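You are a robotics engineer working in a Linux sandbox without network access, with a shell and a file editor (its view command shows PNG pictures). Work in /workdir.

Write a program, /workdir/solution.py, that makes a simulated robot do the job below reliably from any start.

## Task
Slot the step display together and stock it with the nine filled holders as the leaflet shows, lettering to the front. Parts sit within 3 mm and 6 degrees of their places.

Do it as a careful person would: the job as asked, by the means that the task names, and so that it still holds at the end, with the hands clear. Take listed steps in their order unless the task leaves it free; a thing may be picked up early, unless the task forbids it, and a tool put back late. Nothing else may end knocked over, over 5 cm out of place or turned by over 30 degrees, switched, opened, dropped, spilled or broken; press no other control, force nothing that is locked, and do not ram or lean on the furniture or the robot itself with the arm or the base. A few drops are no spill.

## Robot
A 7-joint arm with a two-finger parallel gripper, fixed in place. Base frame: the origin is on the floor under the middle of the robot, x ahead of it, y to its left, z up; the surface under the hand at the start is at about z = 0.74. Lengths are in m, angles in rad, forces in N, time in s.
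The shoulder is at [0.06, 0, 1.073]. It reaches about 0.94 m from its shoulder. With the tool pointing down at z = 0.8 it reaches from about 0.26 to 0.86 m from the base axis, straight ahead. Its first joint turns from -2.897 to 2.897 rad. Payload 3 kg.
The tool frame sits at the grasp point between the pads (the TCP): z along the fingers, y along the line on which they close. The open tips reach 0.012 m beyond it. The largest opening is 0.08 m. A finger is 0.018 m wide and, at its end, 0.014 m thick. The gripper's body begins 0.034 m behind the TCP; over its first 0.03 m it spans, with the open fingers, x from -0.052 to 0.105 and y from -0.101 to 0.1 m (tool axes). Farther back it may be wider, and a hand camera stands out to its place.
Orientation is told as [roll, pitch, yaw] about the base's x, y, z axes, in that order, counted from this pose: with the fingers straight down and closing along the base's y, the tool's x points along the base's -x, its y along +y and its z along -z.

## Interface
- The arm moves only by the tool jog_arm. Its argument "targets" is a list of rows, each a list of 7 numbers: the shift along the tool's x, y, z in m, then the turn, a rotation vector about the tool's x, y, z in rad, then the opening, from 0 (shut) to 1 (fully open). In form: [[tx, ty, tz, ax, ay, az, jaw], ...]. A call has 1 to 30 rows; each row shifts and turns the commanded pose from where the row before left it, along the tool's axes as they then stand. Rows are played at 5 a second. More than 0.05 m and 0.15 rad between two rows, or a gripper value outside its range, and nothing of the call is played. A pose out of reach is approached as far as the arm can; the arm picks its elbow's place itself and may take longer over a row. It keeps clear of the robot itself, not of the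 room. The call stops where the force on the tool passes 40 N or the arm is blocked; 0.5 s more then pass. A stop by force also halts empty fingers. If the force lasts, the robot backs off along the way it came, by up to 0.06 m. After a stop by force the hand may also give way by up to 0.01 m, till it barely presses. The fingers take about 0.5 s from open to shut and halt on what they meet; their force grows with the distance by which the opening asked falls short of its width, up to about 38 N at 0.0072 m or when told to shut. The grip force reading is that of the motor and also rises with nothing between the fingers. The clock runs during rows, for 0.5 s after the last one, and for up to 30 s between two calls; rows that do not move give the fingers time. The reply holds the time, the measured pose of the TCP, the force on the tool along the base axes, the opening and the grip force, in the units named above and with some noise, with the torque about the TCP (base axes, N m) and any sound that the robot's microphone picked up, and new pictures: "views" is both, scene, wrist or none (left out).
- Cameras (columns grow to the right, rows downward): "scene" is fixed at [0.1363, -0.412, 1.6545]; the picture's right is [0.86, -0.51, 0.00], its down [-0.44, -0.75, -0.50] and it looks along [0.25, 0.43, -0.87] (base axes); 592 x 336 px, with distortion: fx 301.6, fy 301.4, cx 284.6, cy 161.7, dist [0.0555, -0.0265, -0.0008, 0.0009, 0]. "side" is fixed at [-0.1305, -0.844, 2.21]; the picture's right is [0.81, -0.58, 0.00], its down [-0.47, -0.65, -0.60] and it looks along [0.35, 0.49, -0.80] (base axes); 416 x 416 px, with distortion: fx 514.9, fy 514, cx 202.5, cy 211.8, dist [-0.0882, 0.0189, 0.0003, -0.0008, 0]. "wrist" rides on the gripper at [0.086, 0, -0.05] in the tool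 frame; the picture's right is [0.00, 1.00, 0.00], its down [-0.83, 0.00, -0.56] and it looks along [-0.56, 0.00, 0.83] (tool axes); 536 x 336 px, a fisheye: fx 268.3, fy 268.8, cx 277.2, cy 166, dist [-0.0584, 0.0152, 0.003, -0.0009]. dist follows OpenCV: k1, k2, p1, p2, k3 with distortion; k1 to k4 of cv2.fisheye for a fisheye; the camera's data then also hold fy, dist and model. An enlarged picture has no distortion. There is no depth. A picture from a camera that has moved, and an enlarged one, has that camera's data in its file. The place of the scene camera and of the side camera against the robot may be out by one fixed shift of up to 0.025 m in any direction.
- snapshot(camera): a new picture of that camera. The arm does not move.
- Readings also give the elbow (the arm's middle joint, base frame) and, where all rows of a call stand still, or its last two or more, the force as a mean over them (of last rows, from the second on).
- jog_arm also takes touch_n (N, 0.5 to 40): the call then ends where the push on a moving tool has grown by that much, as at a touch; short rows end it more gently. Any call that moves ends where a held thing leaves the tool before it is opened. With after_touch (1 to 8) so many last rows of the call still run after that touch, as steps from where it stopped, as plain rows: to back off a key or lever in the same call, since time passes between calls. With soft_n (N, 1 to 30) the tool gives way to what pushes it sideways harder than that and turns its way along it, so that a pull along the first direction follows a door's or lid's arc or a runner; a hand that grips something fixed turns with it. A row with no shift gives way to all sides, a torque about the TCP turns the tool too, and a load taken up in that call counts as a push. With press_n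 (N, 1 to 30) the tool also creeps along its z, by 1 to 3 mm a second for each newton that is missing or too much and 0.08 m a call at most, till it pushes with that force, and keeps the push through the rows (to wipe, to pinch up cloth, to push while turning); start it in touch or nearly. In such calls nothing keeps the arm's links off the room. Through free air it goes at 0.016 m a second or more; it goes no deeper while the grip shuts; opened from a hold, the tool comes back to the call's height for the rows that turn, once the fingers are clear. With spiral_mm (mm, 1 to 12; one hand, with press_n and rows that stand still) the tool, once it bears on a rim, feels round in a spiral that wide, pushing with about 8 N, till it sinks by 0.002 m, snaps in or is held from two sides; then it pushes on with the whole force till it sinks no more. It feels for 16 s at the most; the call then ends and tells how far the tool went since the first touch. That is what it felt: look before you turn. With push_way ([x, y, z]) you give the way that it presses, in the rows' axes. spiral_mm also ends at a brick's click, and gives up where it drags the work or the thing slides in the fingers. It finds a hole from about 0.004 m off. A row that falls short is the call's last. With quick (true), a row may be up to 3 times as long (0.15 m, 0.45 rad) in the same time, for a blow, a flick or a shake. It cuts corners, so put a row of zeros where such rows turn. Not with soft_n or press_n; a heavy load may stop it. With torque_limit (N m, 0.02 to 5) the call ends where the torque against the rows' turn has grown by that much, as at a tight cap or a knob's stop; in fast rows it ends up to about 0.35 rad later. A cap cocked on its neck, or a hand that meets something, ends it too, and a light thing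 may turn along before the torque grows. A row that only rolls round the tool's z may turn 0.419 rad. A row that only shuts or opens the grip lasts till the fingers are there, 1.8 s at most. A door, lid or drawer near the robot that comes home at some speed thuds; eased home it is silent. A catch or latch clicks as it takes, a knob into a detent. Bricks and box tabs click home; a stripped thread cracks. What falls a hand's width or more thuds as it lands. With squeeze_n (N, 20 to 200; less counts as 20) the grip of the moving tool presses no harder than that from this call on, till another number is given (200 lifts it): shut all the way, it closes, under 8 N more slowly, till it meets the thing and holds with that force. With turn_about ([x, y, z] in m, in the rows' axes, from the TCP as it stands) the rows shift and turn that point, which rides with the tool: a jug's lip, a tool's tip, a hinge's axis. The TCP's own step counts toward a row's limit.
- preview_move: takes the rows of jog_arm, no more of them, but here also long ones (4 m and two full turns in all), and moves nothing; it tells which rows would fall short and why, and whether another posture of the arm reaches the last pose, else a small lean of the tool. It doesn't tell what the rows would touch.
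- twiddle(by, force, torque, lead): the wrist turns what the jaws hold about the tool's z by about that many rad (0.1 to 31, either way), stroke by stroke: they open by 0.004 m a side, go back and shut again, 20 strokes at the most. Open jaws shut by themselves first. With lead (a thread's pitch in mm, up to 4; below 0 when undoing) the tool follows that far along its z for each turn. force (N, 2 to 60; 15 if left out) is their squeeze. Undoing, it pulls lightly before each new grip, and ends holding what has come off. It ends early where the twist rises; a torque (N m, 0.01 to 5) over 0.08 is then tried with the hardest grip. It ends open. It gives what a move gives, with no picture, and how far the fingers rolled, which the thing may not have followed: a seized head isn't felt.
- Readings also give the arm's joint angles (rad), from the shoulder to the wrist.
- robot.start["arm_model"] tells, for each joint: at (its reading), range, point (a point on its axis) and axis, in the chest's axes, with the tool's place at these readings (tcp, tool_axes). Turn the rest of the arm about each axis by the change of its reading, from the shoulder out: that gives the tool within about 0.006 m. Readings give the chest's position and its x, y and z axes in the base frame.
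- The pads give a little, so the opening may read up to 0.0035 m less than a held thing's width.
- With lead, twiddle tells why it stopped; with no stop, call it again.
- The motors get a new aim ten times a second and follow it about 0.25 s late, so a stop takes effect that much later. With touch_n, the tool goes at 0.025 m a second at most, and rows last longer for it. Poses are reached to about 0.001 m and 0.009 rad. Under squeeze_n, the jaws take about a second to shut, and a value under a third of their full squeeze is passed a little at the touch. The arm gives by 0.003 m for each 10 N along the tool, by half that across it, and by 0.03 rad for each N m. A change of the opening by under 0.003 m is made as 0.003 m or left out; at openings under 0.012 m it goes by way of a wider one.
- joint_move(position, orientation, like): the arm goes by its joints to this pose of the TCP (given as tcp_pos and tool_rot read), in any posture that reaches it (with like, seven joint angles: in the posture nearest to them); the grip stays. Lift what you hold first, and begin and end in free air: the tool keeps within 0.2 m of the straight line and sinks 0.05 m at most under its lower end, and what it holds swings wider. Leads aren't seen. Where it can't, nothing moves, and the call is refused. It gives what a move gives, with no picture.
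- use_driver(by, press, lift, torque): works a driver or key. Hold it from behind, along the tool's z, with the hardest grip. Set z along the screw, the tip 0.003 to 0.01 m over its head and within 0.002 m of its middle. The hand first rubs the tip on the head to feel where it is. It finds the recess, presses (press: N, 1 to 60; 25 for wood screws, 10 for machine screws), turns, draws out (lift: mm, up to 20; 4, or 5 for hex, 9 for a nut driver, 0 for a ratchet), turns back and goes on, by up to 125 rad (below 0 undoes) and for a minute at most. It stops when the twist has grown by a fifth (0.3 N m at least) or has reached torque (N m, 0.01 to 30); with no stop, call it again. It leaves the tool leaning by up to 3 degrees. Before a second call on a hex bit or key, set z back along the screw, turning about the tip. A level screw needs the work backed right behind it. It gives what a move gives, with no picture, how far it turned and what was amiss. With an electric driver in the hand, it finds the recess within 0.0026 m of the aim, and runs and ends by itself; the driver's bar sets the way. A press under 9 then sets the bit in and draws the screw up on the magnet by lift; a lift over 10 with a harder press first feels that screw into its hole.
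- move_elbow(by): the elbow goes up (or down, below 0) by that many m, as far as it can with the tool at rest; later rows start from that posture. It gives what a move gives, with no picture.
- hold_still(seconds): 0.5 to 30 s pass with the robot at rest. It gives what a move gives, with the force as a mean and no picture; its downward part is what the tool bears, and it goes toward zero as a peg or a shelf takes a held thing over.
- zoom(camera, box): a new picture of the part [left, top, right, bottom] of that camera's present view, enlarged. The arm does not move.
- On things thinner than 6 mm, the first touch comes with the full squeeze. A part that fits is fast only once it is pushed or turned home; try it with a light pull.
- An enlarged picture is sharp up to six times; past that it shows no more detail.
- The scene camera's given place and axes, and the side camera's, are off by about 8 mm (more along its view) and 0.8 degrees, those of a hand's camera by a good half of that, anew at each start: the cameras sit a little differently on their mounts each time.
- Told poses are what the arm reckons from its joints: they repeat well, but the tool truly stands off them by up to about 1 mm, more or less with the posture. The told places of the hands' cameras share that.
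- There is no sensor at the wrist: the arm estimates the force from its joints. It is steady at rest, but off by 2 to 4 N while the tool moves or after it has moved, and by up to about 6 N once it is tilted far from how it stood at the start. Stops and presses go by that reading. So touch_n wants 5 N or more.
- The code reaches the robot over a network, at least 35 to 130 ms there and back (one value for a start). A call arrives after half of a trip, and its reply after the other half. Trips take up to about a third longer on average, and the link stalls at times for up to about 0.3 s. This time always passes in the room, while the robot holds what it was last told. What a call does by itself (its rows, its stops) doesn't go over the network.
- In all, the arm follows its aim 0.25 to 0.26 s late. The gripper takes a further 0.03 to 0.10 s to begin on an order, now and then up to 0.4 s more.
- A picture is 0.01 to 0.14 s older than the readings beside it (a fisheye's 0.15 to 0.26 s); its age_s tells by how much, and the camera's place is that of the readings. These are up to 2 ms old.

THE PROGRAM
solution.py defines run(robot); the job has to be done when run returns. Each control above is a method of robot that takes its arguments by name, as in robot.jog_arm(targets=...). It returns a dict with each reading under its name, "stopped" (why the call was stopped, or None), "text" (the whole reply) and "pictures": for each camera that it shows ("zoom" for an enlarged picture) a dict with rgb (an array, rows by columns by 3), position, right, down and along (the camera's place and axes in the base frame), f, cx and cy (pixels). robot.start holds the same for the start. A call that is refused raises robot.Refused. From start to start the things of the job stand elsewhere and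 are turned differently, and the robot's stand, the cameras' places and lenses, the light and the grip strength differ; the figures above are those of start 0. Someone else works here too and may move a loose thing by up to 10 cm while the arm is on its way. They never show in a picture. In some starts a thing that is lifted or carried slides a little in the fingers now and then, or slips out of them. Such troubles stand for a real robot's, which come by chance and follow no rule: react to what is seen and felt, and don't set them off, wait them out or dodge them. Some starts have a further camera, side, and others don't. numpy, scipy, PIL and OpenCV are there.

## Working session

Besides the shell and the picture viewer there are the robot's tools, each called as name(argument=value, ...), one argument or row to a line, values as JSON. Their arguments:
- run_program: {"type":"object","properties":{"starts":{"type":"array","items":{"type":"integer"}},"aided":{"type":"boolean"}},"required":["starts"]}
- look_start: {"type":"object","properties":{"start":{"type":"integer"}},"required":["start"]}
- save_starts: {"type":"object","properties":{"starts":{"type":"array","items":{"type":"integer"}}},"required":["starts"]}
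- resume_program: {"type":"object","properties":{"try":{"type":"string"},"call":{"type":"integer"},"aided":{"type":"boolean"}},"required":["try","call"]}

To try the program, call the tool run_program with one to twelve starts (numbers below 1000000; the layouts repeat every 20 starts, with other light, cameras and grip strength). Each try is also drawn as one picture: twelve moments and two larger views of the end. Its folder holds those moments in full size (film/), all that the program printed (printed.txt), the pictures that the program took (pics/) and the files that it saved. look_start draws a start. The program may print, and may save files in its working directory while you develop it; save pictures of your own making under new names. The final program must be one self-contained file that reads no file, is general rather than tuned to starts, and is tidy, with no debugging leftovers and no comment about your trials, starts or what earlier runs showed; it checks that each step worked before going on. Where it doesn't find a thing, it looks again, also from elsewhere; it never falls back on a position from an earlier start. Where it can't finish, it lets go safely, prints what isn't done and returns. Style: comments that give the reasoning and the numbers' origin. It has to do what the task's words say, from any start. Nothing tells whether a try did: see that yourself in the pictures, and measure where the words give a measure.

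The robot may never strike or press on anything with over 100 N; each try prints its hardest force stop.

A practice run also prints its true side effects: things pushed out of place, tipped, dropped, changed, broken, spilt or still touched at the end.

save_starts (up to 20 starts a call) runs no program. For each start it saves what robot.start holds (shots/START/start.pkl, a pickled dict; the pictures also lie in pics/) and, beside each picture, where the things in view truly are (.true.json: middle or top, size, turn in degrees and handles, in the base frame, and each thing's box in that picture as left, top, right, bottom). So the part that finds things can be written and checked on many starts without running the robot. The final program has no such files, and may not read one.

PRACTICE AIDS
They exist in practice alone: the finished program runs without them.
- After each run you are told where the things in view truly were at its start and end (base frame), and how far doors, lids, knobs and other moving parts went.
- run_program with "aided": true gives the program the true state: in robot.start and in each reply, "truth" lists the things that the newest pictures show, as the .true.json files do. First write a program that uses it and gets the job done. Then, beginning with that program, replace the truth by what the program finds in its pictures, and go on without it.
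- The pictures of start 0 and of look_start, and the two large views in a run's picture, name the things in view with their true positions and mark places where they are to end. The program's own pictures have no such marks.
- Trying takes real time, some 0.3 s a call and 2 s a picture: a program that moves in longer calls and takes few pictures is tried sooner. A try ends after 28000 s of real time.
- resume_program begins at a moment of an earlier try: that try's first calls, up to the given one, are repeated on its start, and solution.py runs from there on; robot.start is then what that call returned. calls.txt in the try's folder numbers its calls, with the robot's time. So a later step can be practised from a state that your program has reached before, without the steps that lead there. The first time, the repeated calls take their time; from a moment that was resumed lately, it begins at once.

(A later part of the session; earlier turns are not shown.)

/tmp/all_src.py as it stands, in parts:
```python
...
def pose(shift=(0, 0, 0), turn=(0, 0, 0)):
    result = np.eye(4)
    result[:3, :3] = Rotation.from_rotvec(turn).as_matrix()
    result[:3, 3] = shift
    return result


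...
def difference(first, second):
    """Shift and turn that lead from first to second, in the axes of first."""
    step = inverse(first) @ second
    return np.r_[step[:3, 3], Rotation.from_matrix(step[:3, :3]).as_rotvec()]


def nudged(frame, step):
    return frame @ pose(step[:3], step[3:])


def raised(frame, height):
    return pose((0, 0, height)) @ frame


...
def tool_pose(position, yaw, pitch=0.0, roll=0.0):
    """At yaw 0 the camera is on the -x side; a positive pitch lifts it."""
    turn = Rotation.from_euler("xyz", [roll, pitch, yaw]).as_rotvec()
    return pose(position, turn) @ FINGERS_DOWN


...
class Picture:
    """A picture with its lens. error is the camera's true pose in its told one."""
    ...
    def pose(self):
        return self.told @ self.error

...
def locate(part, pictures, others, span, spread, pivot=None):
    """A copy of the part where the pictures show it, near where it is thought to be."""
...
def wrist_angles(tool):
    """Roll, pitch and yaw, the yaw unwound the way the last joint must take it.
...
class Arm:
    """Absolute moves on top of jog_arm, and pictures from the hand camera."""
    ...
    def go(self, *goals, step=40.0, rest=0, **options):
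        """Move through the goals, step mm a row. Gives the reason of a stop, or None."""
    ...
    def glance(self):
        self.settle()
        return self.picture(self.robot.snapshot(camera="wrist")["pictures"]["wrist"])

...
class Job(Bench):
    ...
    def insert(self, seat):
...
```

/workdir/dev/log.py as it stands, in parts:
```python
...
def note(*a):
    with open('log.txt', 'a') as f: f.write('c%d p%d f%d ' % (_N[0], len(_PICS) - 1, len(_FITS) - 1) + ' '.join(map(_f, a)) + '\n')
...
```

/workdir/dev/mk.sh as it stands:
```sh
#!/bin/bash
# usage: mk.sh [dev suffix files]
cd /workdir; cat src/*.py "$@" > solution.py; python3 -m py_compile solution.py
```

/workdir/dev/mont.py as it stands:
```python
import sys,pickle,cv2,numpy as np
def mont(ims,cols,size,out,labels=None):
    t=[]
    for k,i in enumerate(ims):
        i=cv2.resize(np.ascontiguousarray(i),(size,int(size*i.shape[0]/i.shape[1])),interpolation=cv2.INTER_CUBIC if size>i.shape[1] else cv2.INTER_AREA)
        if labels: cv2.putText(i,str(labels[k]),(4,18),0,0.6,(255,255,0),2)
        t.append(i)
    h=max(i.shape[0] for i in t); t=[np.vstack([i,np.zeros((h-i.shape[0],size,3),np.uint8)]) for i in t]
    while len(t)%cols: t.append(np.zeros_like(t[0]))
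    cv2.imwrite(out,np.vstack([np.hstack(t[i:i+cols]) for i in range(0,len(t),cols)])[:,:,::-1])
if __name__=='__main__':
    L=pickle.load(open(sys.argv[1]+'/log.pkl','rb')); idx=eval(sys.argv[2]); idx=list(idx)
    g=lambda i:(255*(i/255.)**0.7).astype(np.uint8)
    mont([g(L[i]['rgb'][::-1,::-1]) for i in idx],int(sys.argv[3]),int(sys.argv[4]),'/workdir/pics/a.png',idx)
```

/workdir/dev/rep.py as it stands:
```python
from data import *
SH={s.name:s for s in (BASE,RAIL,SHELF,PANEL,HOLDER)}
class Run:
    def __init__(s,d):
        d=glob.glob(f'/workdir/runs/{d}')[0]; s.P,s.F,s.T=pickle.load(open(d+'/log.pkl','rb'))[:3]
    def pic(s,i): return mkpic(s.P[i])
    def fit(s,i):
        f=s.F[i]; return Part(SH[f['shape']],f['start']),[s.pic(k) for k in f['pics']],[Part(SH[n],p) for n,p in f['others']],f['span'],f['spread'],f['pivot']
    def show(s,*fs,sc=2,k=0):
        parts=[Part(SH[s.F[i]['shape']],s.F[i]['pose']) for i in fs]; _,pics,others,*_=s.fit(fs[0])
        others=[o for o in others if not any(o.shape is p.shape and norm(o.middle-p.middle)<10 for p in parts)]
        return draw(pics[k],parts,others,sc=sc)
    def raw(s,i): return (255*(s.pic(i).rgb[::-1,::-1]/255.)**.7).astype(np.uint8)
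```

```bash
cd /workdir && cut -d' ' -f4- runs/010_start0/log.txt | sed 's/\.00//g'; cat runs/010_start0/pics/002_wrist.json
```

```text
start 0 [0.40 0.17 0.49 -1.08 0.52 -2.47] [0 0 0 0 0 0 0]
hold 0 [0.40 0.17 0.49 -1.08 0.52 -2.47] [0 0 0 0 0 0 0]
hold 1 [0.40 0.17 0.49 -1.08 0.52 -2.47] [0 0 0 0 0 0 0]
hold 2 [0.40 0.17 0.49 -1.08 0.52 -2.47] [0 0 0 0 0 0 0]
hold 3 [0.40 0.17 0.49 -1.08 0.52 -2.47] [0 0 0 0 0 0 0]
hold 4 [0.40 0.17 0.49 -1.08 0.52 -2.47] [0 0 0 0 0 0 0]
same 0 [0.55 0.17 0.21 -1.08 0.52 -2.47] [-2 0 0 0 0 1 0]
same 1 [0.48 0.17 0 -1.08 0.52 -2.47] [-2 0 0 0 0 1 0]
same 2 [0.42 0.17 0.40 -1.08 0.52 -2.47] [-2 0 0 0 0 0 0]
same 3 [0.45 0.17 0.20 -1.08 0.52 -2.47] [-4 0 2 0 0 1 0]
yaw 1.50 [0.46 0.07 0.10 -1.08 0.52 -2.47] [-4 0 2 0 0 1 0]
yaw 3 [0.49 0.07 0.61 -1.08 0.52 -2.47] [-4 0 2 0 0 0 0]
yaw 4.50 [-0.24 -0.23 0.70 -2.42 0.51 6.43] [-6 2 2 -2 1 1 7]
yaw 6 [-0.09 -0.23 0.42 -2.42 0.51 6.43] [-6 0 3 -2 1 1 7]
yaw 7.50 [0.20 -0.03 -0.14 -2.42 0.51 6.43] [-6 0 3 -2 0 1 7]
yaw 9 [0.25 -0.03 0.17 -2.42 0.51 6.43] [-7 0 3 0 0 1 7]
yaw 10.50 [0.29 0.07 -0.13 -2.42 0.51 6.43] [-7 0 3 0 0 1 7]
yaw 12 [0.35 0.07 0.18 -2.42 0.51 6.43] [-7 0 5 0 0 1 7]
yaw 10.50 [0.39 0.07 -0.11 -2.42 0.51 6.43] [-7 -1 5 0 0 1 9]
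yaw 9 [0.46 0.17 0.10 -2.42 0.51 6.43] [-7 0 5 0 0 1 9]
yaw 7.50 [0.49 0.17 -0.10 -2.42 0.51 6.43] [-9 -1 7 0 0 1 9]
yaw 6 [0.46 0.27 0.10 -2.42 0.51 6.43] [-9 -1 7 0 0 1 9]
yaw 4.50 [-0.37 -0.23 0.28 -2.42 0.51 6.43] [-11 2 7 -2 0 1 7]
yaw 3 [-0.17 -0.23 -0.40 -2.42 0.51 6.43] [-11 0 7 -4 0 3 7]
yaw 1.50 [-0.12 -0.13 -0.09 -1.08 0.52 -2.47] [-11 0 9 -2 -2 1 0]
yaw 0 [-0.15 -0.23 0.11 -1.08 0.52 -2.47] [-11 2 9 -2 -2 1 0]
pitch 1.50 [0.03 -0.23 -0.37 -1.08 0.52 -2.47] [-13 0 10 -2 -2 1 0]
pitch 3 [0.08 -0.13 -0.06 -1.08 0.52 -2.47] [-13 0 10 -2 -2 1 0]
pitch 4.50 [0.13 -0.03 -0.36 -1.08 0.52 -2.47] [-13 0 10 -2 -2 1 0]
pitch 6 [0.18 -0.03 -0.04 -1.08 0.52 -2.47] [-13 0 10 0 -2 1 0]
pitch 7.50 [-0.02 0.07 -0.07 0.93 7.52 -2.46] [-14 6 12 -9 -4 10 2]
pitch 9 [0.03 0.07 -0.37 0.93 7.52 -2.46] [-14 4 12 -9 -4 12 2]
pitch 10.50 [0.08 0.07 -0.06 0.93 7.52 -2.46] [-14 6 12 -7 -4 10 2]
pitch 12 [0.10 0.17 -0.16 0.93 7.52 -2.46] [-14 4 14 -7 -4 12 2]
pitch 10.50 [0.03 0.27 -0.37 0.93 7.52 -2.46] [-14 4 14 -7 -4 12 4]
pitch 9 [0.01 0.27 -0.27 0.93 7.52 -2.46] [-16 4 14 -7 -4 12 4]
pitch 7.50 [-0.13 0.27 0.01 0.93 7.52 -2.46] [-16 4 16 -7 -4 10 2]
pitch 6 [-0.05 0.27 0.12 0.93 7.52 -2.46] [-16 4 16 -7 -4 10 4]
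pitch 4.50 [-0.02 0.27 -0.07 0.93 7.52 -2.46] [-18 4 16 -7 -4 12 4]
pitch 3 [0.03 0.27 -0.37 0.93 7.52 -2.46] [-18 4 16 -7 -4 12 4]
pitch 1.50 [0.08 0.27 -0.06 0.93 7.52 -2.46] [-18 4 17 -7 -4 10 4]
pitch 0 [0.01 0.37 -0.27 4.62 0.52 -0.49] [-16 -1 17 0 -9 0 9]
y 0.15 [-0.05 0.37 0.12 4.62 0.52 -0.49] [-16 0 17 0 -9 0 9]
y 0.30 [0.01 0.67 0.43 4.62 0.52 -0.49] [-18 0 17 0 -9 0 9]
y 0.45 [-0.24 1.17 0.09 4.62 0.52 -0.49] [-18 0 19 -2 -9 0 9]
y 0.60 [-0.23 1.27 -0.01 4.62 0.52 -0.49] [-18 0 19 -2 -9 1 9]
y 0.75 [-0.09 1.17 0.42 4.62 0.52 -0.49] [-18 -1 21 0 -11 0 9]
y 0.90 [-0.13 1.27 0.01 4.62 0.52 -0.49] [-20 -1 21 0 -11 1 11]
y 1.05 [-0.21 1.57 -0.10 4.62 0.52 -0.49] [-20 -1 21 -2 -11 1 11]
y 1.20 [-0.32 1.57 0.59 4.62 0.52 -0.49] [-20 0 23 0 -9 0 11]
y 1.05 [-0.12 1.57 -0.09 4.62 0.52 -0.49] [-20 -1 23 0 -11 1 11]
y 0.90 [0.02 1.57 0.34 4.62 0.52 -0.49] [-21 -1 23 0 -11 0 11]
y 0.75 [-0.03 1.57 0.02 4.62 0.52 -0.49] [-21 -1 24 0 -11 0 11]
y 0.60 [-0.05 1.57 0.12 4.62 0.52 -0.49] [-21 -1 24 0 -11 0 11]
y 0.45 [0.12 1.57 0.35 4.62 0.52 -0.49] [-21 -1 24 0 -11 0 11]
y 0.30 [-0.32 0.87 0.59 4.62 0.52 -0.49] [-23 0 24 0 -11 0 9]
y 0.15 [-0.18 0.87 0.31 4.62 0.52 -0.49] [-23 0 26 0 -11 0 9]
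y 0 [-0.15 0.87 0.11 4.62 0.52 -0.49] [-25 -1 26 -2 -11 0 11]
down 1.50 [-0.11 0.77 1.23 4.62 0.52 -0.49] [-25 2 26 0 -11 -2 9]
down 3 [-0.62 0.57 2.57 4.62 0.52 -0.49] [-25 4 26 2 -9 -6 9]
down 4.50 [-1.06 0.57 4.82 4.62 0.52 -0.49] [-27 7 28 3 -7 -11 7]
down 6 [-1.11 0.77 5.83 4.62 0.52 -0.49] [-27 7 28 5 -7 -13 7]
down 7.50 [-1.41 0.57 7.81 4.62 0.52 -0.49] [-27 11 28 7 -6 -18 6]
down 9 [-1.39 0.77 9.02 4.62 0.52 -0.49] [-27 13 28 8 -6 -21 6]
down 10.50 [-1.60 0.77 10.41 4.62 0.52 -0.49] [-27 14 28 10 -4 -23 6]
down 12 [-2.11 0.57 11.75 4.62 0.52 -0.49] [-28 16 28 12 -4 -27 4]
down 13.50 [-2.30 0.37 13.03 4.62 0.52 -0.49] [-28 18 30 12 -2 -30 4]
down 15 [-2.59 0.47 15.62 4.62 0.52 -0.49] [-28 21 30 14 0 -35 2]
down 16.50 [-2.82 0.47 16.49 4.62 0.52 -0.49] [-28 23 30 15 0 -39 2]
{"position": [0.2853, 0.2682, 1.1196], "right": [-0.0004, 1.0, -0.0003], "down": [0.827, 0.0005, 0.5622], "along": [0.5622, -0.0001, -0.827], "f": 268.3, "cx": 277.2, "cy": 166.0, "fy": 268.8, "dist": [-0.0584, 0.0152, 0.003, -0.0009], "model": "fisheye", "age_s": 0.203}
```

```bash
cd /workdir && cat > dev/fine.py <<'E'
def run(robot):
    arm=Arm(robot); G=tool_pose((600,-60,1000),0,0.15); rng=np.random.default_rng(0); out=[]
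    arm.go(G,rest=3)
    for tag,off in (('z',[0,0,-3,0,0,0]),('z+pitch',[0,0,-3,0,40,0]),('z+yaw',[0,0,-3,0,0,40]),('all',[4,4,-4,40,40,40])):
        for k in range(9):
            g=nudged(G,rng.uniform(-1,1,6)*[1,1,1,.008,.008,.008])
            arm.go(nudged(g,np.array(off)/U),g,step=10,rest=3); a=arm.glance().tool; r=arm.reply['tool_rot']
            arm.go(raised(g,-3),step=1.5,rest=3); b=arm.glance().tool
            note(tag,difference(g,a)*U,difference(raised(a,-3),b)*U,np.degrees(wrist_angles(g)),np.degrees(wrist_angles(a)),g[:3,3],a[:3,3])
E
dev/mk.sh dev/log.py dev/fine.py
```

```text
(no output)
```

run_program(
  starts=[0],
  aided=true,
)

```text
start 0: the program ran to its end; ended at 120 s after 147 calls; force stops 0; side effects: none; picture: runs/011_start0/film.png
truly, at the start (base frame, m): stepped side panel middle [0.577, 0.296, 0.797], turned -180.0 degrees; stepped side panel middle [0.622, 0.296, 0.797], turned -180.0 degrees; name board middle [0.342, 0.034, 0.759], turned -90.0 degrees; pocket shelf middle [0.35, 0.302, 0.758], turned -90.0 degrees; filled gift holder middle [0.477, -0.228, 0.804], turned -92.0 degrees; filled gift holder middle [0.377, -0.146, 0.804], turned -85.0 degrees; filled gift holder middle [0.577, -0.31, 0.804], turned -78.0 degrees; notched rail middle [0.378, 0.034, 0.759], turned -90.0 degrees; pocket shelf middle [0.43, 0.302, 0.758], turned -90.0 degrees; filled gift holder middle [0.377, -0.31, 0.804], turned -96.0 degrees; filled gift holder middle [0.574, -0.163, 0.804], turned 3.0 degrees; filled gift holder middle [0.37, -0.235, 0.804], turned 178.0 degrees; notched rail middle [0.414, 0.034, 0.759], turned -90.0 degrees; pocket shelf middle [0.51, 0.302, 0.758], turned -90.0 degrees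; filled gift holder middle [0.477, -0.31, 0.804], turned -100.0 degrees; filled gift holder middle [0.577, -0.228, 0.804], turned -93.0 degrees
truly, at the end (base frame, m): stepped side panel middle [0.577, 0.296, 0.797], turned -180.0 degrees; stepped side panel middle [0.622, 0.296, 0.797], turned -180.0 degrees; name board middle [0.342, 0.034, 0.759], turned -90.0 degrees; pocket shelf middle [0.35, 0.302, 0.758], turned -90.0 degrees; filled gift holder middle [0.477, -0.228, 0.804], turned -92.0 degrees; filled gift holder middle [0.377, -0.146, 0.804], turned -85.0 degrees; filled gift holder middle [0.577, -0.31, 0.804], turned -78.0 degrees; notched rail middle [0.378, 0.034, 0.759], turned -90.0 degrees; pocket shelf middle [0.43, 0.302, 0.758], turned -90.0 degrees; filled gift holder middle [0.377, -0.31, 0.804], turned -96.0 degrees; filled gift holder middle [0.574, -0.163, 0.804], turned 3.0 degrees; filled gift holder middle [0.37, -0.235, 0.804], turned 178.0 degrees; notched rail middle [0.414, 0.034, 0.759], turned -90.0 degrees; pocket shelf middle [0.51, 0.302, 0.758], turned -90.0 degrees; filled gift holder middle [0.477, -0.31, 0.804], turned -100.0 degrees; filled gift holder middle [0.577, -0.228, 0.804], turned -93.0 degrees
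```

```bash
cd /workdir && cut -d' ' -f4- runs/011_start0/log.txt | sed 's/\.00//g'
```

```text
z [0.32 0.07 -0.11 1.32 2.84 -0.59] [-0.24 -0.12 0.27 0.21 0.07 0.15] [0.39 8.88 -0.38] [0.32 9.05 -0.35] [599.87 -60.46 1000.95] [599.57 -60.39 1001.10]
z [-0.22 0.25 -0.43 0.91 -0.26 -1.41] [0 -0.04 -0.12 0.31 -0.24 0.30] [-0.33 8.89 0.46] [-0.37 8.87 0.54] [599.78 -59.54 999.95] [600.06 -59.29 1000.34]
z [-0.03 0.50 -0.05 0.23 2.12 -3.15] [-0.14 0.01 0.03 -0 -0.56 -0.12] [0.29 8.93 -0.04] [0.31 9.05 0.15] [599.22 -60.93 999.65] [599.26 -60.44 999.70]
z [0.06 0.46 0.09 1 5.23 -5.24] [-0.04 -0.21 0.18 0.09 -0.22 0.04] [0.32 8.75 -0.14] [0.31 9.05 0.17] [600.54 -60.15 1000.87] [600.46 -59.70 1000.80]
z [0.41 0.36 -0.10 -1.03 2.19 -3.12] [-0.01 0.20 0.58 0.04 -0.31 0.03] [-0.46 8.76 -0.14] [-0.38 8.89 0.04] [599.62 -60.23 999.05] [599.24 -59.87 999.21]
z [0.13 0.24 -0.22 3.35 4.73 2.27] [-0 0.22 0.72 0.03 0.18 -0.21] [-0.18 8.62 0.18] [-0.39 8.89 0.04] [599.74 -60.22 1000.78] [599.64 -59.98 1001.02]
z [0.36 0.54 0.13 1.57 -0.49 0.72] [-0.16 0.10 -0.33 -0.03 -0.05 0.07] [0.16 8.66 0.17] [0.06 8.63 0.12] [599.90 -59.22 999.14] [599.52 -58.68 999.06]
z [-0.06 0.76 0.79 -2.50 -2.59 -3.35] [0.21 -0.22 -0.90 0.15 -0.31 0.16] [-0.37 8.34 -0.11] [-0.20 8.20 0.08] [599.85 -60.32 1000.24] [599.79 -59.57 999.45]
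z [-0.05 0.67 0.29 1.58 -0.84 -2.32] [0.26 -0.11 -0.62 0.36 -0.62 -0.02] [0.30 8.94 0.41] [0.23 8.89 0.54] [600.74 -59.33 999.31] [600.73 -58.66 999.01]
z+pitch [0.64 0.56 -0.05 3.50 1.98 -0.57] [-0.30 0.10 0.54 -0.17 -0.22 0.17] [-0.21 8.35 0.42] [-0.41 8.46 0.45] [600.34 -60.70 1000.05] [599.70 -60.15 1000.19]
z+pitch [0.51 0.32 0.58 0.64 2.27 1.74] [0.05 -0.09 -0.28 0.06 0.13 -0.13] [-0.10 8.41 -0.16] [-0.15 8.54 -0.26] [600.31 -60.60 1000.78] [599.72 -60.28 1000.29]
z+pitch [0.63 0.59 0.62 -1.73 -1.39 -4.31] [-0.18 -0.20 -0.25 -0.16 -0.25 0.10] [0.30 8.71 -0.40] [0.44 8.63 -0.15] [600.63 -59.12 1000.18] [599.92 -58.52 999.66]
z+pitch [0.78 0.66 0.88 5.66 0.37 -3.25] [0.05 0.05 -0.53 0.23 -0.45 0.37] [-0 8.70 -0.46] [-0.30 8.73 -0.27] [600.12 -59.09 999.98] [599.22 -58.42 999.23]
z+pitch [0.77 0.45 0.29 3.92 1.61 0.41] [0.13 0.08 0.54 0.46 0.13 -0.03] [-0.04 8.62 -0.26] [-0.27 8.71 -0.29] [599.04 -60.08 999.62] [598.23 -59.62 999.45]
z+pitch [1 0.95 0.37 1.43 -0.43 1.79] [0.06 0.21 -0.27 -0.13 0.38 -0.09] [-0.43 8.24 -0.21] [-0.52 8.22 -0.31] [600.11 -59.53 999.56] [599.07 -58.58 999.33]
z+pitch [0.97 0.16 0.26 0.99 4.33 -2.02] [0.05 0.12 0.19 -0.12 -0.24 -0.11] [-0.40 9.03 -0.43] [-0.44 9.28 -0.31] [599.30 -59.06 1001.09] [598.30 -58.90 1000.99]
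z+pitch [1.33 0.58 0.48 3.22 -0.14 0.35] [0.32 -0.05 -0.16 0.20 -0.04 0.46] [-0.26 8.58 0.25] [-0.45 8.57 0.23] [600.58 -59.05 999.12] [599.19 -58.48 998.85]
z+pitch [1.48 0.66 0.52 0.88 2.91 -2.13] [-0.59 -0.01 0.64 0.01 0.22 0.12] [-0.10 8.54 -0.40] [-0.13 8.71 -0.28] [599.47 -59.15 1000.55] [597.93 -58.48 1000.26]
z+yaw [1.09 0.42 1.12 -1.25 1.85 3.76] [-0.03 0.18 -0.52 0.06 -0.18 0.24] [0.50 8.79 0.45] [0.54 8.90 0.23] [600.87 -59.54 999.64] [599.62 -59.12 998.70]
z+yaw [1.21 0.80 0.72 0.64 1.03 2.21] [0.06 -0.22 -0.40 0.22 0 0.10] [0.46 8.91 0.40] [0.40 8.97 0.28] [599.36 -59.97 999.23] [598.05 -59.18 998.71]
z+yaw [1.29 -0.05 0.71 4.48 -1.38 0.87] [-0.01 0.11 -0.23 0.33 0.89 -0.32] [-0.02 8.37 0.24] [-0.29 8.29 0.19] [600.17 -60.14 999.03] [598.79 -60.19 998.52]
z+yaw [1.39 0.43 0.56 4.11 -0.19 1.24] [0.16 0.11 -0.26 0.12 0.22 -0.17] [0.19 8.67 -0.05] [-0.06 8.66 -0.12] [599.34 -60.55 1000.86] [597.89 -60.12 1000.52]
z+yaw [1.10 0.51 0.57 -2.21 2.57 0.85] [-0.18 -0 -0.12 -0.03 0.07 0.04] [0.06 8.89 -0.12] [0.18 9.03 -0.17] [599.45 -59.88 1000.51] [598.28 -59.37 1000.12]
z+yaw [1.05 0.67 0.90 4.84 -2.93 6.59] [0.64 0.44 -0.56 -3.33 7.04 -9.04] [-0.04 8.91 0.33] [-0.37 8.74 -0.05] [599.08 -60.26 1000.03] [597.90 -59.60 999.31]
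z+yaw [1.93 0.63 0.97 -0.84 2.77 -0.28] [-0.18 -0.10 0 0.21 0.40 -0.14] [-0.34 8.52 -0.31] [-0.29 8.67 -0.29] [600.32 -59.18 1000.88] [598.27 -58.55 1000.20]
z+yaw [1.06 0.70 1 0.89 4.46 2.61] [0.59 -0.88 -0.49 -0.07 0.27 -0.23] [-0.17 8.39 -0.19] [-0.24 8.64 -0.34] [601.10 -60.27 1000.69] [599.91 -59.57 999.85]
z+yaw [1.70 0.68 0.61 3.20 -2.59 4.07] [-0.06 0.07 0.40 -0.06 0.04 0.42] [0.41 8.48 0.06] [0.20 8.34 -0.17] [599.01 -60.75 999.41] [597.24 -60.06 999.06]
all [1.63 0.49 1.07 -0.24 3.45 -2.15] [0.08 0.09 -0.37 0.13 0.31 0.11] [0.13 8.38 -0.34] [0.16 8.58 -0.21] [599.94 -59.05 999.45] [598.18 -58.55 998.63]
all [1.69 0.53 1.09 -0.74 4.59 1.60] [0.14 -0.09 -0.28 0.07 -0.04 -0.18] [-0.41 8.43 0.29] [-0.38 8.69 0.20] [599.29 -59.98 1000.42] [597.46 -59.46 999.58]
all [2.29 0.93 0.80 0.50 1.85 1.29] [-0.45 -0.16 0.10 -0.23 -0.42 -0.25] [-0.46 8.98 -0.23] [-0.50 9.09 -0.31] [599.20 -59.38 999.78] [596.82 -58.45 999.35]
all [1.89 0.41 0.80 -0.37 -0.88 1.68] [-0.06 -0.12 -0.21 0.36 0.07 -0.02] [-0.11 8.79 0.31] [-0.10 8.74 0.21] [599.39 -60.51 1000.82] [597.40 -60.10 1000.31]
all [2.20 0.03 0.90 1.67 -3.57 5.41] [-0.09 0.11 -0.12 -0.36 -0.04 0.07] [-0.08 8.31 -0.02] [-0.22 8.11 -0.34] [600.19 -59.18 999.85] [597.88 -59.15 999.27]
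all [2.24 0.01 1.13 2.40 -2.94 2.93] [-0.06 -0.07 -0.32 0.02 -0.07 -0.33] [-0.10 8.14 -0.25] [-0.26 7.97 -0.42] [599.81 -60.82 999.05] [597.43 -60.80 998.26]
all [2.17 0.65 1.34 2.96 -2.78 2.32] [0.30 -0.32 -0.43 -0.14 0.45 0.27] [0.33 8.75 0.28] [0.14 8.59 0.15] [599.11 -59.82 1000.50] [596.76 -59.18 999.51]
all [1.98 0.23 1.25 0.97 3.07 -1.08] [0.04 0.09 -0.17 -0.59 0.27 0.48] [0.36 8.60 -0.23] [0.31 8.77 -0.16] [599.71 -59.80 999.11] [597.57 -59.55 998.17]
all [2.49 0.49 1.37 0.61 -0.57 2.01] [0.16 0.02 -0.38 -0.22 -0 -0.15] [-0.19 8.22 0.10] [-0.24 8.18 -0.02] [600.77 -60.22 1000.77] [598.11 -59.74 999.77]
```

```bash
cd /workdir && cat > dev/fine.py <<'E'
def run(robot):
    arm=Arm(robot); G=tool_pose((600,-60,1000),0,0.15); rng=np.random.default_rng(0); out=[]
    arm.go(G,rest=3)
    for tag,off,amp,ramp in (('z',[0,0,3],1,0),('xyz',[3,3,3],1,0),('xyz same',[3,3,3],0,0),('rot same',[0,0,3],0,30)):
        for k in range(12):
            g=pose(amp*rng.uniform(-1,1,3)*[1,1,0])@G
            arm.go(pose(off)@g@pose(turn=(0,0,ramp/1000)),g,step=10,rest=3); a=arm.glance().tool
            note(tag,g[:3,3]-G[:3,3],a[:3,3]-G[:3,3],a[:3,3]-g[:3,3],difference(g,a)[3:]*1000)
    for k in range(12):
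        g=G@pose(turn=(0,0,k/1000))
        arm.go(pose(off)@g@pose(turn=(0,0,.03)),g,step=10,rest=3); a=arm.glance().tool
        note('yawramp',k,a[:3,3]-g[:3,3],difference(G,a)[3:]*1000)
E
dev/mk.sh dev/log.py dev/fine.py
```

```text
(no output)
```

run_program(
  starts=[0],
  aided=true,
)

```text
start 0: the program ran to its end; ended at 100 s after 123 calls; force stops 0; side effects: none; picture: runs/012_start0/film.png
truly, at the start (base frame, m): stepped side panel middle [0.577, 0.296, 0.797], turned -180.0 degrees; stepped side panel middle [0.622, 0.296, 0.797], turned -180.0 degrees; name board middle [0.342, 0.034, 0.759], turned -90.0 degrees; pocket shelf middle [0.35, 0.302, 0.758], turned -90.0 degrees; filled gift holder middle [0.477, -0.228, 0.804], turned -92.0 degrees; filled gift holder middle [0.377, -0.146, 0.804], turned -85.0 degrees; filled gift holder middle [0.577, -0.31, 0.804], turned -78.0 degrees; notched rail middle [0.378, 0.034, 0.759], turned -90.0 degrees; pocket shelf middle [0.43, 0.302, 0.758], turned -90.0 degrees; filled gift holder middle [0.377, -0.31, 0.804], turned -96.0 degrees; filled gift holder middle [0.574, -0.163, 0.804], turned 3.0 degrees; filled gift holder middle [0.37, -0.235, 0.804], turned 178.0 degrees; notched rail middle [0.414, 0.034, 0.759], turned -90.0 degrees; pocket shelf middle [0.51, 0.302, 0.758], turned -90.0 degrees; filled gift holder middle [0.477, -0.31, 0.804], turned -100.0 degrees; filled gift holder middle [0.577, -0.228, 0.804], turned -93.0 degrees
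truly, at the end (base frame, m): stepped side panel middle [0.577, 0.296, 0.797], turned -180.0 degrees; stepped side panel middle [0.622, 0.296, 0.797], turned -180.0 degrees; name board middle [0.342, 0.034, 0.759], turned -90.0 degrees; pocket shelf middle [0.35, 0.302, 0.758], turned -90.0 degrees; filled gift holder middle [0.477, -0.228, 0.804], turned -92.0 degrees; filled gift holder middle [0.377, -0.146, 0.804], turned -85.0 degrees; filled gift holder middle [0.577, -0.31, 0.804], turned -78.0 degrees; notched rail middle [0.378, 0.034, 0.759], turned -90.0 degrees; pocket shelf middle [0.43, 0.302, 0.758], turned -90.0 degrees; filled gift holder middle [0.377, -0.31, 0.804], turned -96.0 degrees; filled gift holder middle [0.574, -0.163, 0.804], turned 3.0 degrees; filled gift holder middle [0.37, -0.235, 0.804], turned 178.0 degrees; notched rail middle [0.414, 0.034, 0.759], turned -90.0 degrees; pocket shelf middle [0.51, 0.302, 0.758], turned -90.0 degrees; filled gift holder middle [0.477, -0.31, 0.804], turned -100.0 degrees; filled gift holder middle [0.577, -0.228, 0.804], turned -93.0 degrees
```

```bash
cd /workdir && cut -d' ' -f4- runs/012_start0/log.txt | sed 's/\.00//g'
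```

```text
z [0.27 -0.46 0] [0.14 0.03 -0.22] [-0.14 0.49 -0.22] [-1.02 0.39 -2.05]
z [-0.97 0.63 0] [-0.97 0.61 0.38] [0 -0.02 0.38] [-1.11 0.43 -1.80]
z [0.21 0.46 0] [0.03 0.93 -0.22] [-0.18 0.47 -0.22] [-0.89 0.43 -2.11]
z [0.87 0.63 0] [0.86 0.44 0.11] [-0.01 -0.20 0.11] [-0.95 0.07 -2.19]
z [0.71 -0.93 0] [0.15 -0.56 -0] [-0.56 0.37 -0] [-1.19 0.16 -2.06]
z [-0.65 0.73 0] [-0.96 0.55 -0.22] [-0.32 -0.18 -0.22] [-1.07 0.39 -2.23]
z [-0.40 -0.15 0] [-0.46 0.36 -0.52] [-0.06 0.51 -0.52] [-1.07 0.39 -2.35]
z [-0.75 0.34 0] [-1.07 0.65 -0.43] [-0.32 0.31 -0.43] [-1.04 0.52 -2.27]
z [0.23 -0.23 0] [-0.17 0.43 -0.13] [-0.40 0.66 -0.13] [-0.65 0.52 -2.29]
z [0.96 0.37 0] [0.13 0.73 -0.43] [-0.83 0.35 -0.43] [-0.66 0.52 -2.24]
z [0.38 -0.22 0] [-0.48 -0.07 -0.24] [-0.86 0.15 -0.24] [-0.65 0.65 -2.29]
z [0.44 0.05 0] [0.02 0.63 -0.54] [-0.42 0.57 -0.54] [-0.66 0.65 -2.24]
xyz [-0.03 0.78 0] [-0.57 0.85 -0.42] [-0.54 0.07 -0.42] [-1.01 0.43 -2.31]
xyz [-0.28 0.14 0] [-1.05 0.03 -0.40] [-0.77 -0.11 -0.40] [-0.98 0.21 -2.14]
xyz [0.19 -0.32 0] [-0.47 -0.16 -0.32] [-0.66 0.16 -0.32] [-0.82 0.43 -2.26]
xyz [0.78 -0.55 0] [0.83 -0.46 -0.42] [0.05 0.08 -0.42] [-0.95 0.43 -2.19]
xyz [-0.83 0.67 0] [-0.96 0.73 -0.02] [-0.13 0.07 -0.02] [-0.91 0.39 -2.18]
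xyz [-0.52 0.75 0] [-0.87 0.93 -0.03] [-0.35 0.18 -0.03] [-0.91 0.52 -2.18]
xyz [-0.33 -0.70 0] [-0.34 -0.34 0.21] [-0.01 0.36 0.21] [-1.29 -0.02 -2.33]
xyz [0.59 -0.54 0] [-0.25 -0.14 0.20] [-0.84 0.40 0.20] [-1.29 0.12 -2.33]
xyz [-0.19 -0.60 0] [-0.54 -0.05 -0.09] [-0.35 0.56 -0.09] [-1.31 -0.02 -2.17]
xyz [0.16 -0.40 0] [-0.25 0.03 -0.20] [-0.41 0.43 -0.20] [-0.79 0.16 -2.18]
xyz [-0.60 0.88 0] [-1.25 1.24 -0.20] [-0.65 0.35 -0.20] [-0.90 0.21 -2.23]
xyz [-0.79 0.26 0] [-1.15 1.03 -0] [-0.36 0.78 -0] [-0.98 0.21 -2.14]
xyz same [0 0 0] [-0.57 0.23 -0.32] [-0.57 0.23 -0.32] [-0.93 0.43 -2.14]
xyz same [0 0 0] [-0.36 0.03 -0.21] [-0.36 0.03 -0.21] [-0.93 0.30 -2.14]
xyz same [0 0 0] [-0.36 0.13 -0.21] [-0.36 0.13 -0.21] [-0.93 0.30 -2.14]
xyz same [0 0 0] [-0.05 -0.45 -0.40] [-0.05 -0.45 -0.40] [-1.06 0.16 -2.25]
xyz same [0 0 0] [0.05 -0.15 -0.10] [0.05 -0.15 -0.10] [-1.06 0.16 -2.25]
xyz same [0 0 0] [-0.26 0.39 0.29] [-0.26 0.39 0.29] [-0.91 0.30 -1.63]
xyz same [0 0 0] [-0.26 0.20 0.19] [-0.26 0.20 0.19] [-0.89 0.34 -1.79]
xyz same [0 0 0] [0.24 0.29 -0.01] [0.24 0.29 -0.01] [-0.88 0.30 -1.67]
xyz same [0 0 0] [-0.26 0.50 -0.11] [-0.26 0.50 -0.11] [-0.92 0.30 -1.75]
xyz same [0 0 0] [0.14 -0.11 0.09] [0.14 -0.11 0.09] [-0.87 0.30 -1.72]
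xyz same [0 0 0] [-0.06 -0.11 0.49] [-0.06 -0.11 0.49] [-0.88 0.30 -1.67]
xyz same [0 0 0] [-0.16 0.39 0.39] [-0.16 0.39 0.39] [-0.97 0.30 -1.59]
rot same [0 0 0] [-0.35 0.27 -0.20] [-0.35 0.27 -0.20] [-1.51 0.21 2.43]
rot same [0 0 0] [-0.41 0.12 0.25] [-0.41 0.12 0.25] [-1.57 -0.51 3.02]
rot same [0 0 0] [-0.51 0.07 0.05] [-0.51 0.07 0.05] [-1.70 -0.51 3.62]
rot same [0 0 0] [-0.56 -0.08 -0.48] [-0.56 -0.08 -0.48] [-1.76 -1.36 4.33]
rot same [0 0 0] [-0.62 0.20 -0.14] [-0.62 0.20 -0.14] [-0.78 -1.85 -3.07]
rot same [0 0 0] [-0.70 0.08 -0.31] [-0.70 0.08 -0.31] [-0.99 -2.25 -1.55]
rot same [0 0 0] [-0.54 0.43 -0.67] [-0.54 0.43 -0.67] [0.88 -1.58 -1.97]
rot same [0 0 0] [-0.73 0.17 -0.15] [-0.73 0.17 -0.15] [0.08 -1.78 2.61]
rot same [0 0 0] [-0.71 0.17 -0.33] [-0.71 0.17 -0.33] [-0.02 -2.03 1.48]
rot same [0 0 0] [-0.55 0.09 -0.45] [-0.55 0.09 -0.45] [-0.21 -3.01 0.26]
rot same [0 0 0] [-0.42 0.15 -0.12] [-0.42 0.15 -0.12] [-0.25 -3.46 1.90]
rot same [0 0 0] [-0.49 0.14 -0.38] [-0.49 0.14 -0.38] [-0.27 -4 3.20]
yawramp 0 [-0.63 0.22 -0.55] [5.97 -1.71 3.33]
yawramp 1 [-0.22 0.07 -0.04] [1.02 4.50 4.41]
yawramp 2 [-0.23 -0.03 -0.42] [0.62 3.05 5.86]
yawramp 3 [-0.70 -0.20 -0.28] [0.50 2.53 6.75]
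yawramp 4 [-0.77 -0.31 0.05] [0.39 2.09 8.02]
yawramp 5 [-0.87 -0.40 -0.25] [0.78 2.09 6.57]
yawramp 6 [-0.13 0.31 -0.10] [0.47 1.44 8.94]
yawramp 7 [-0.38 -0.22 -0.14] [0.06 0.63 8.28]
yawramp 8 [-0.44 -0.14 0.11] [-0.10 -0.04 9.81]
yawramp 9 [-0.40 -0.16 -0.03] [-0.21 -0.80 11.25]
yawramp 10 [-0.28 -0.16 -0.41] [-0.40 -1 12.56]
yawramp 11 [-0.57 -0.11 0.12] [-0.28 -1.33 14.22]
```

```bash
cd /workdir/dev && cat > /tmp/t3.py <<'E'
import sys; sys.path.insert(0,'/workdir/dev')
import data
from rep import *
r=Run('009*')
orig=Picture.colours
for g in (1,1.5,2.2):
    def col(self,px): 
        c=orig(self,px); return 100/g*(c/100)**g
    Picture.colours=col
    for i in (74,75,85,86,87,92,93,94,99,113,55,56):
        a=r.fit(i); f=locate(*a); print(g,i,a[0].shape.name,round(f.support,2),difference(a[0].pose,f.pose)*U)
E
python3 /tmp/t3.py; cd ../runs; for d in 009 010 011 012; do stat -c '%y %n' $d*/pics/000_wrist.png $d*/calls.txt; done; ls -l --time-style=full-iso 009*/pics/*zoom.png | awk '{print substr($7,1,8),$9}' | sed 's/009_start0.pics.//' | paste - - - - - -
```

```text
1 74 rail 0.7 [-0.16  0.2  -0.1   3.98 -3.07 -3.13]
1 75 rail 0.8 [ 0.25 -0.21 -1.05  2.54 -5.25 -0.48]
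1 85 rail 0.7 [ 0.79  0.16  3.18 19.86 25.57 -4.26]
1 86 rail 0.88 [ 0.19  0.39 -0.02  1.94 31.56 -3.11]
1 87 rail 0.82 [-0.03 -0.17 -0.75 -5.69 -3.2  -2.66]
1 92 rail 0.73 [ 0.2  -0.05  2.15 24.62 23.19 -2.75]
1 93 rail 0.92 [-0.02  0.09  0.06  0.91 26.8  -2.92]
1 94 rail 0.86 [  0.31  -0.25  -1.5  -13.65  -1.57  -4.92]
1 99 rail 0.64 [-0.12 -0.09  2.17 24.14 28.47 -2.08]
1 113 shelf 0.7 [  1.98   3.22  -2.81   2.47 -13.63   3.37]
1 55 side panel 0.78 [ 0.05 -0.15 -0.06  2.99 -4.86 -2.56]
1 56 base 0.87 [-0.7  -0.23 -0.02 -0.49  0.1   7.97]
1.5 74 rail 0.87 [-0.24  0.19 -0.35  3.72 28.53 -2.16]
1.5 75 rail 0.78 [ 0.22 -0.25 -1.2   4.97 -5.16 -0.48]
1.5 85 rail 0.73 [ 0.68  0.01  2.54 29.04 27.37 -3.78]
1.5 86 rail 0.92 [ 0.15  0.4  -0.24  2.28 34.35 -2.77]
1.5 87 rail 0.83 [-0.06 -0.23 -1.08 -3.57 -3.34 -2.8 ]
1.5 92 rail 0.78 [ 0.03 -0.11  0.17 15.78 27.21 -1.02]
1.5 93 rail 0.93 [-0.05  0.09 -0.15  1.68 29.15 -2.75]
1.5 94 rail 0.86 [  0.29  -0.33  -1.74 -10.33  -1.49  -5.21]
1.5 99 rail 0.75 [-0.37 -0.06 -0.26  5.5  33.55  1.1 ]
1.5 113 shelf 0.69 [  1.86   3.25  -2.62   0.19 -12.56   2.05]
1.5 55 side panel 0.79 [ 0.18 -0.13 -0.09  3.74 -7.21 -2.08]
1.5 56 base 0.81 [-0.78 -0.19 -0.03 -0.54  0.09  8.15]
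2.2 74 rail 0.79 [-0.27  0.19 -0.45  3.91 29.65 -2.1 ]
2.2 75 rail 0.72 [ 0.19 -0.33 -1.26 10.04 -4.66 -0.65]
2.2 85 rail 0.73 [ 0.54 -0.14  1.03 32.33 29.15 -3.11]
2.2 86 rail 0.9 [ 0.11  0.4  -0.46  2.81 36.74 -2.58]
2.2 87 rail 0.82 [-0.09 -0.32 -1.24  1.53 -3.42 -3.01]
2.2 92 rail 0.84 [-0.08 -0.21 -1.54 13.15 29.05 -0.33]
2.2 93 rail 0.91 [-0.09  0.09 -0.37  2.46 31.51 -2.63]
2.2 94 rail 0.85 [ 0.26 -0.42 -2.04 -6.43 -1.5  -5.48]
2.2 99 rail 0.81 [-0.44 -0.16 -1.51  7.42 34.9   1.19]
2.2 113 shelf 0.66 [  1.81   3.3   -2.53  -1.28 -12.34   1.16]
2.2 55 side panel 0.79 [ 0.26 -0.09 -0.12  4.59 -8.4  -1.47]
2.2 56 base 0.55 [-0.94 -0.13 -0.04 -0.32  0.12  7.67]
1970-01-01 00:00:00.000000000 +0000 009_start0/pics/000_wrist.png
1970-01-01 00:00:00.000000000 +0000 009_start0/calls.txt
1970-01-01 00:00:00.000000000 +0000 010_start0/pics/000_wrist.png
1970-01-01 00:00:00.000000000 +0000 010_start0/calls.txt
1970-01-01 00:00:00.000000000 +0000 011_start0/pics/000_wrist.png
1970-01-01 00:00:00.000000000 +0000 011_start0/calls.txt
1970-01-01 00:00:00.000000000 +0000 012_start0/pics/000_wrist.png
1970-01-01 00:00:00.000000000 +0000 012_start0/calls.txt
00:00:00 007_zoom.png	00:00:00 009_zoom.png	00:00:00 012_zoom.png	00:00:00 014_zoom.png	00:00:00 017_zoom.png	00:00:00 019_zoom.png
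00:00:00 022_zoom.png	00:00:00 024_zoom.png	00:00:00 027_zoom.png	00:00:00 029_zoom.png	00:00:00 032_zoom.png	00:00:00 034_zoom.png
00:00:00 038_zoom.png	00:00:00 049_zoom.png	00:00:00 059_zoom.png	00:00:00 070_zoom.png	00:00:00 073_zoom.png	00:00:00 083_zoom.png
00:00:00 092_zoom.png	00:00:00 103_zoom.png	00:00:00 105_zoom.png	00:00:00 118_zoom.png	00:00:00 127_zoom.png	00:00:00 138_zoom.png
00:00:00 140_zoom.png	00:00:00 148_zoom.png	00:00:00 158_zoom.png	00:00:00 160_zoom.png	00:00:00 169_zoom.png	00:00:00 179_zoom.png
00:00:00 182_zoom.png	00:00:00 191_zoom.png	00:00:00 201_zoom.png	00:00:00 204_zoom.png	00:00:00 212_zoom.png	00:00:00 222_zoom.png
00:00:00 224_zoom.png	00:00:00 236_zoom.png	00:00:00 246_zoom.png	00:00:00 248_zoom.png	00:00:00 260_zoom.png	00:00:00 270_zoom.png
00:00:00 272_zoom.png	00:00:00 282_zoom.png	00:00:00 291_zoom.png	00:00:00 293_zoom.png	00:00:00 305_zoom.png	00:00:00 315_zoom.png
00:00:00 317_zoom.png	00:00:00 329_zoom.png	00:00:00 337_zoom.png	00:00:00 345_zoom.png	00:00:00 352_zoom.png	00:00:00 360_zoom.png
```

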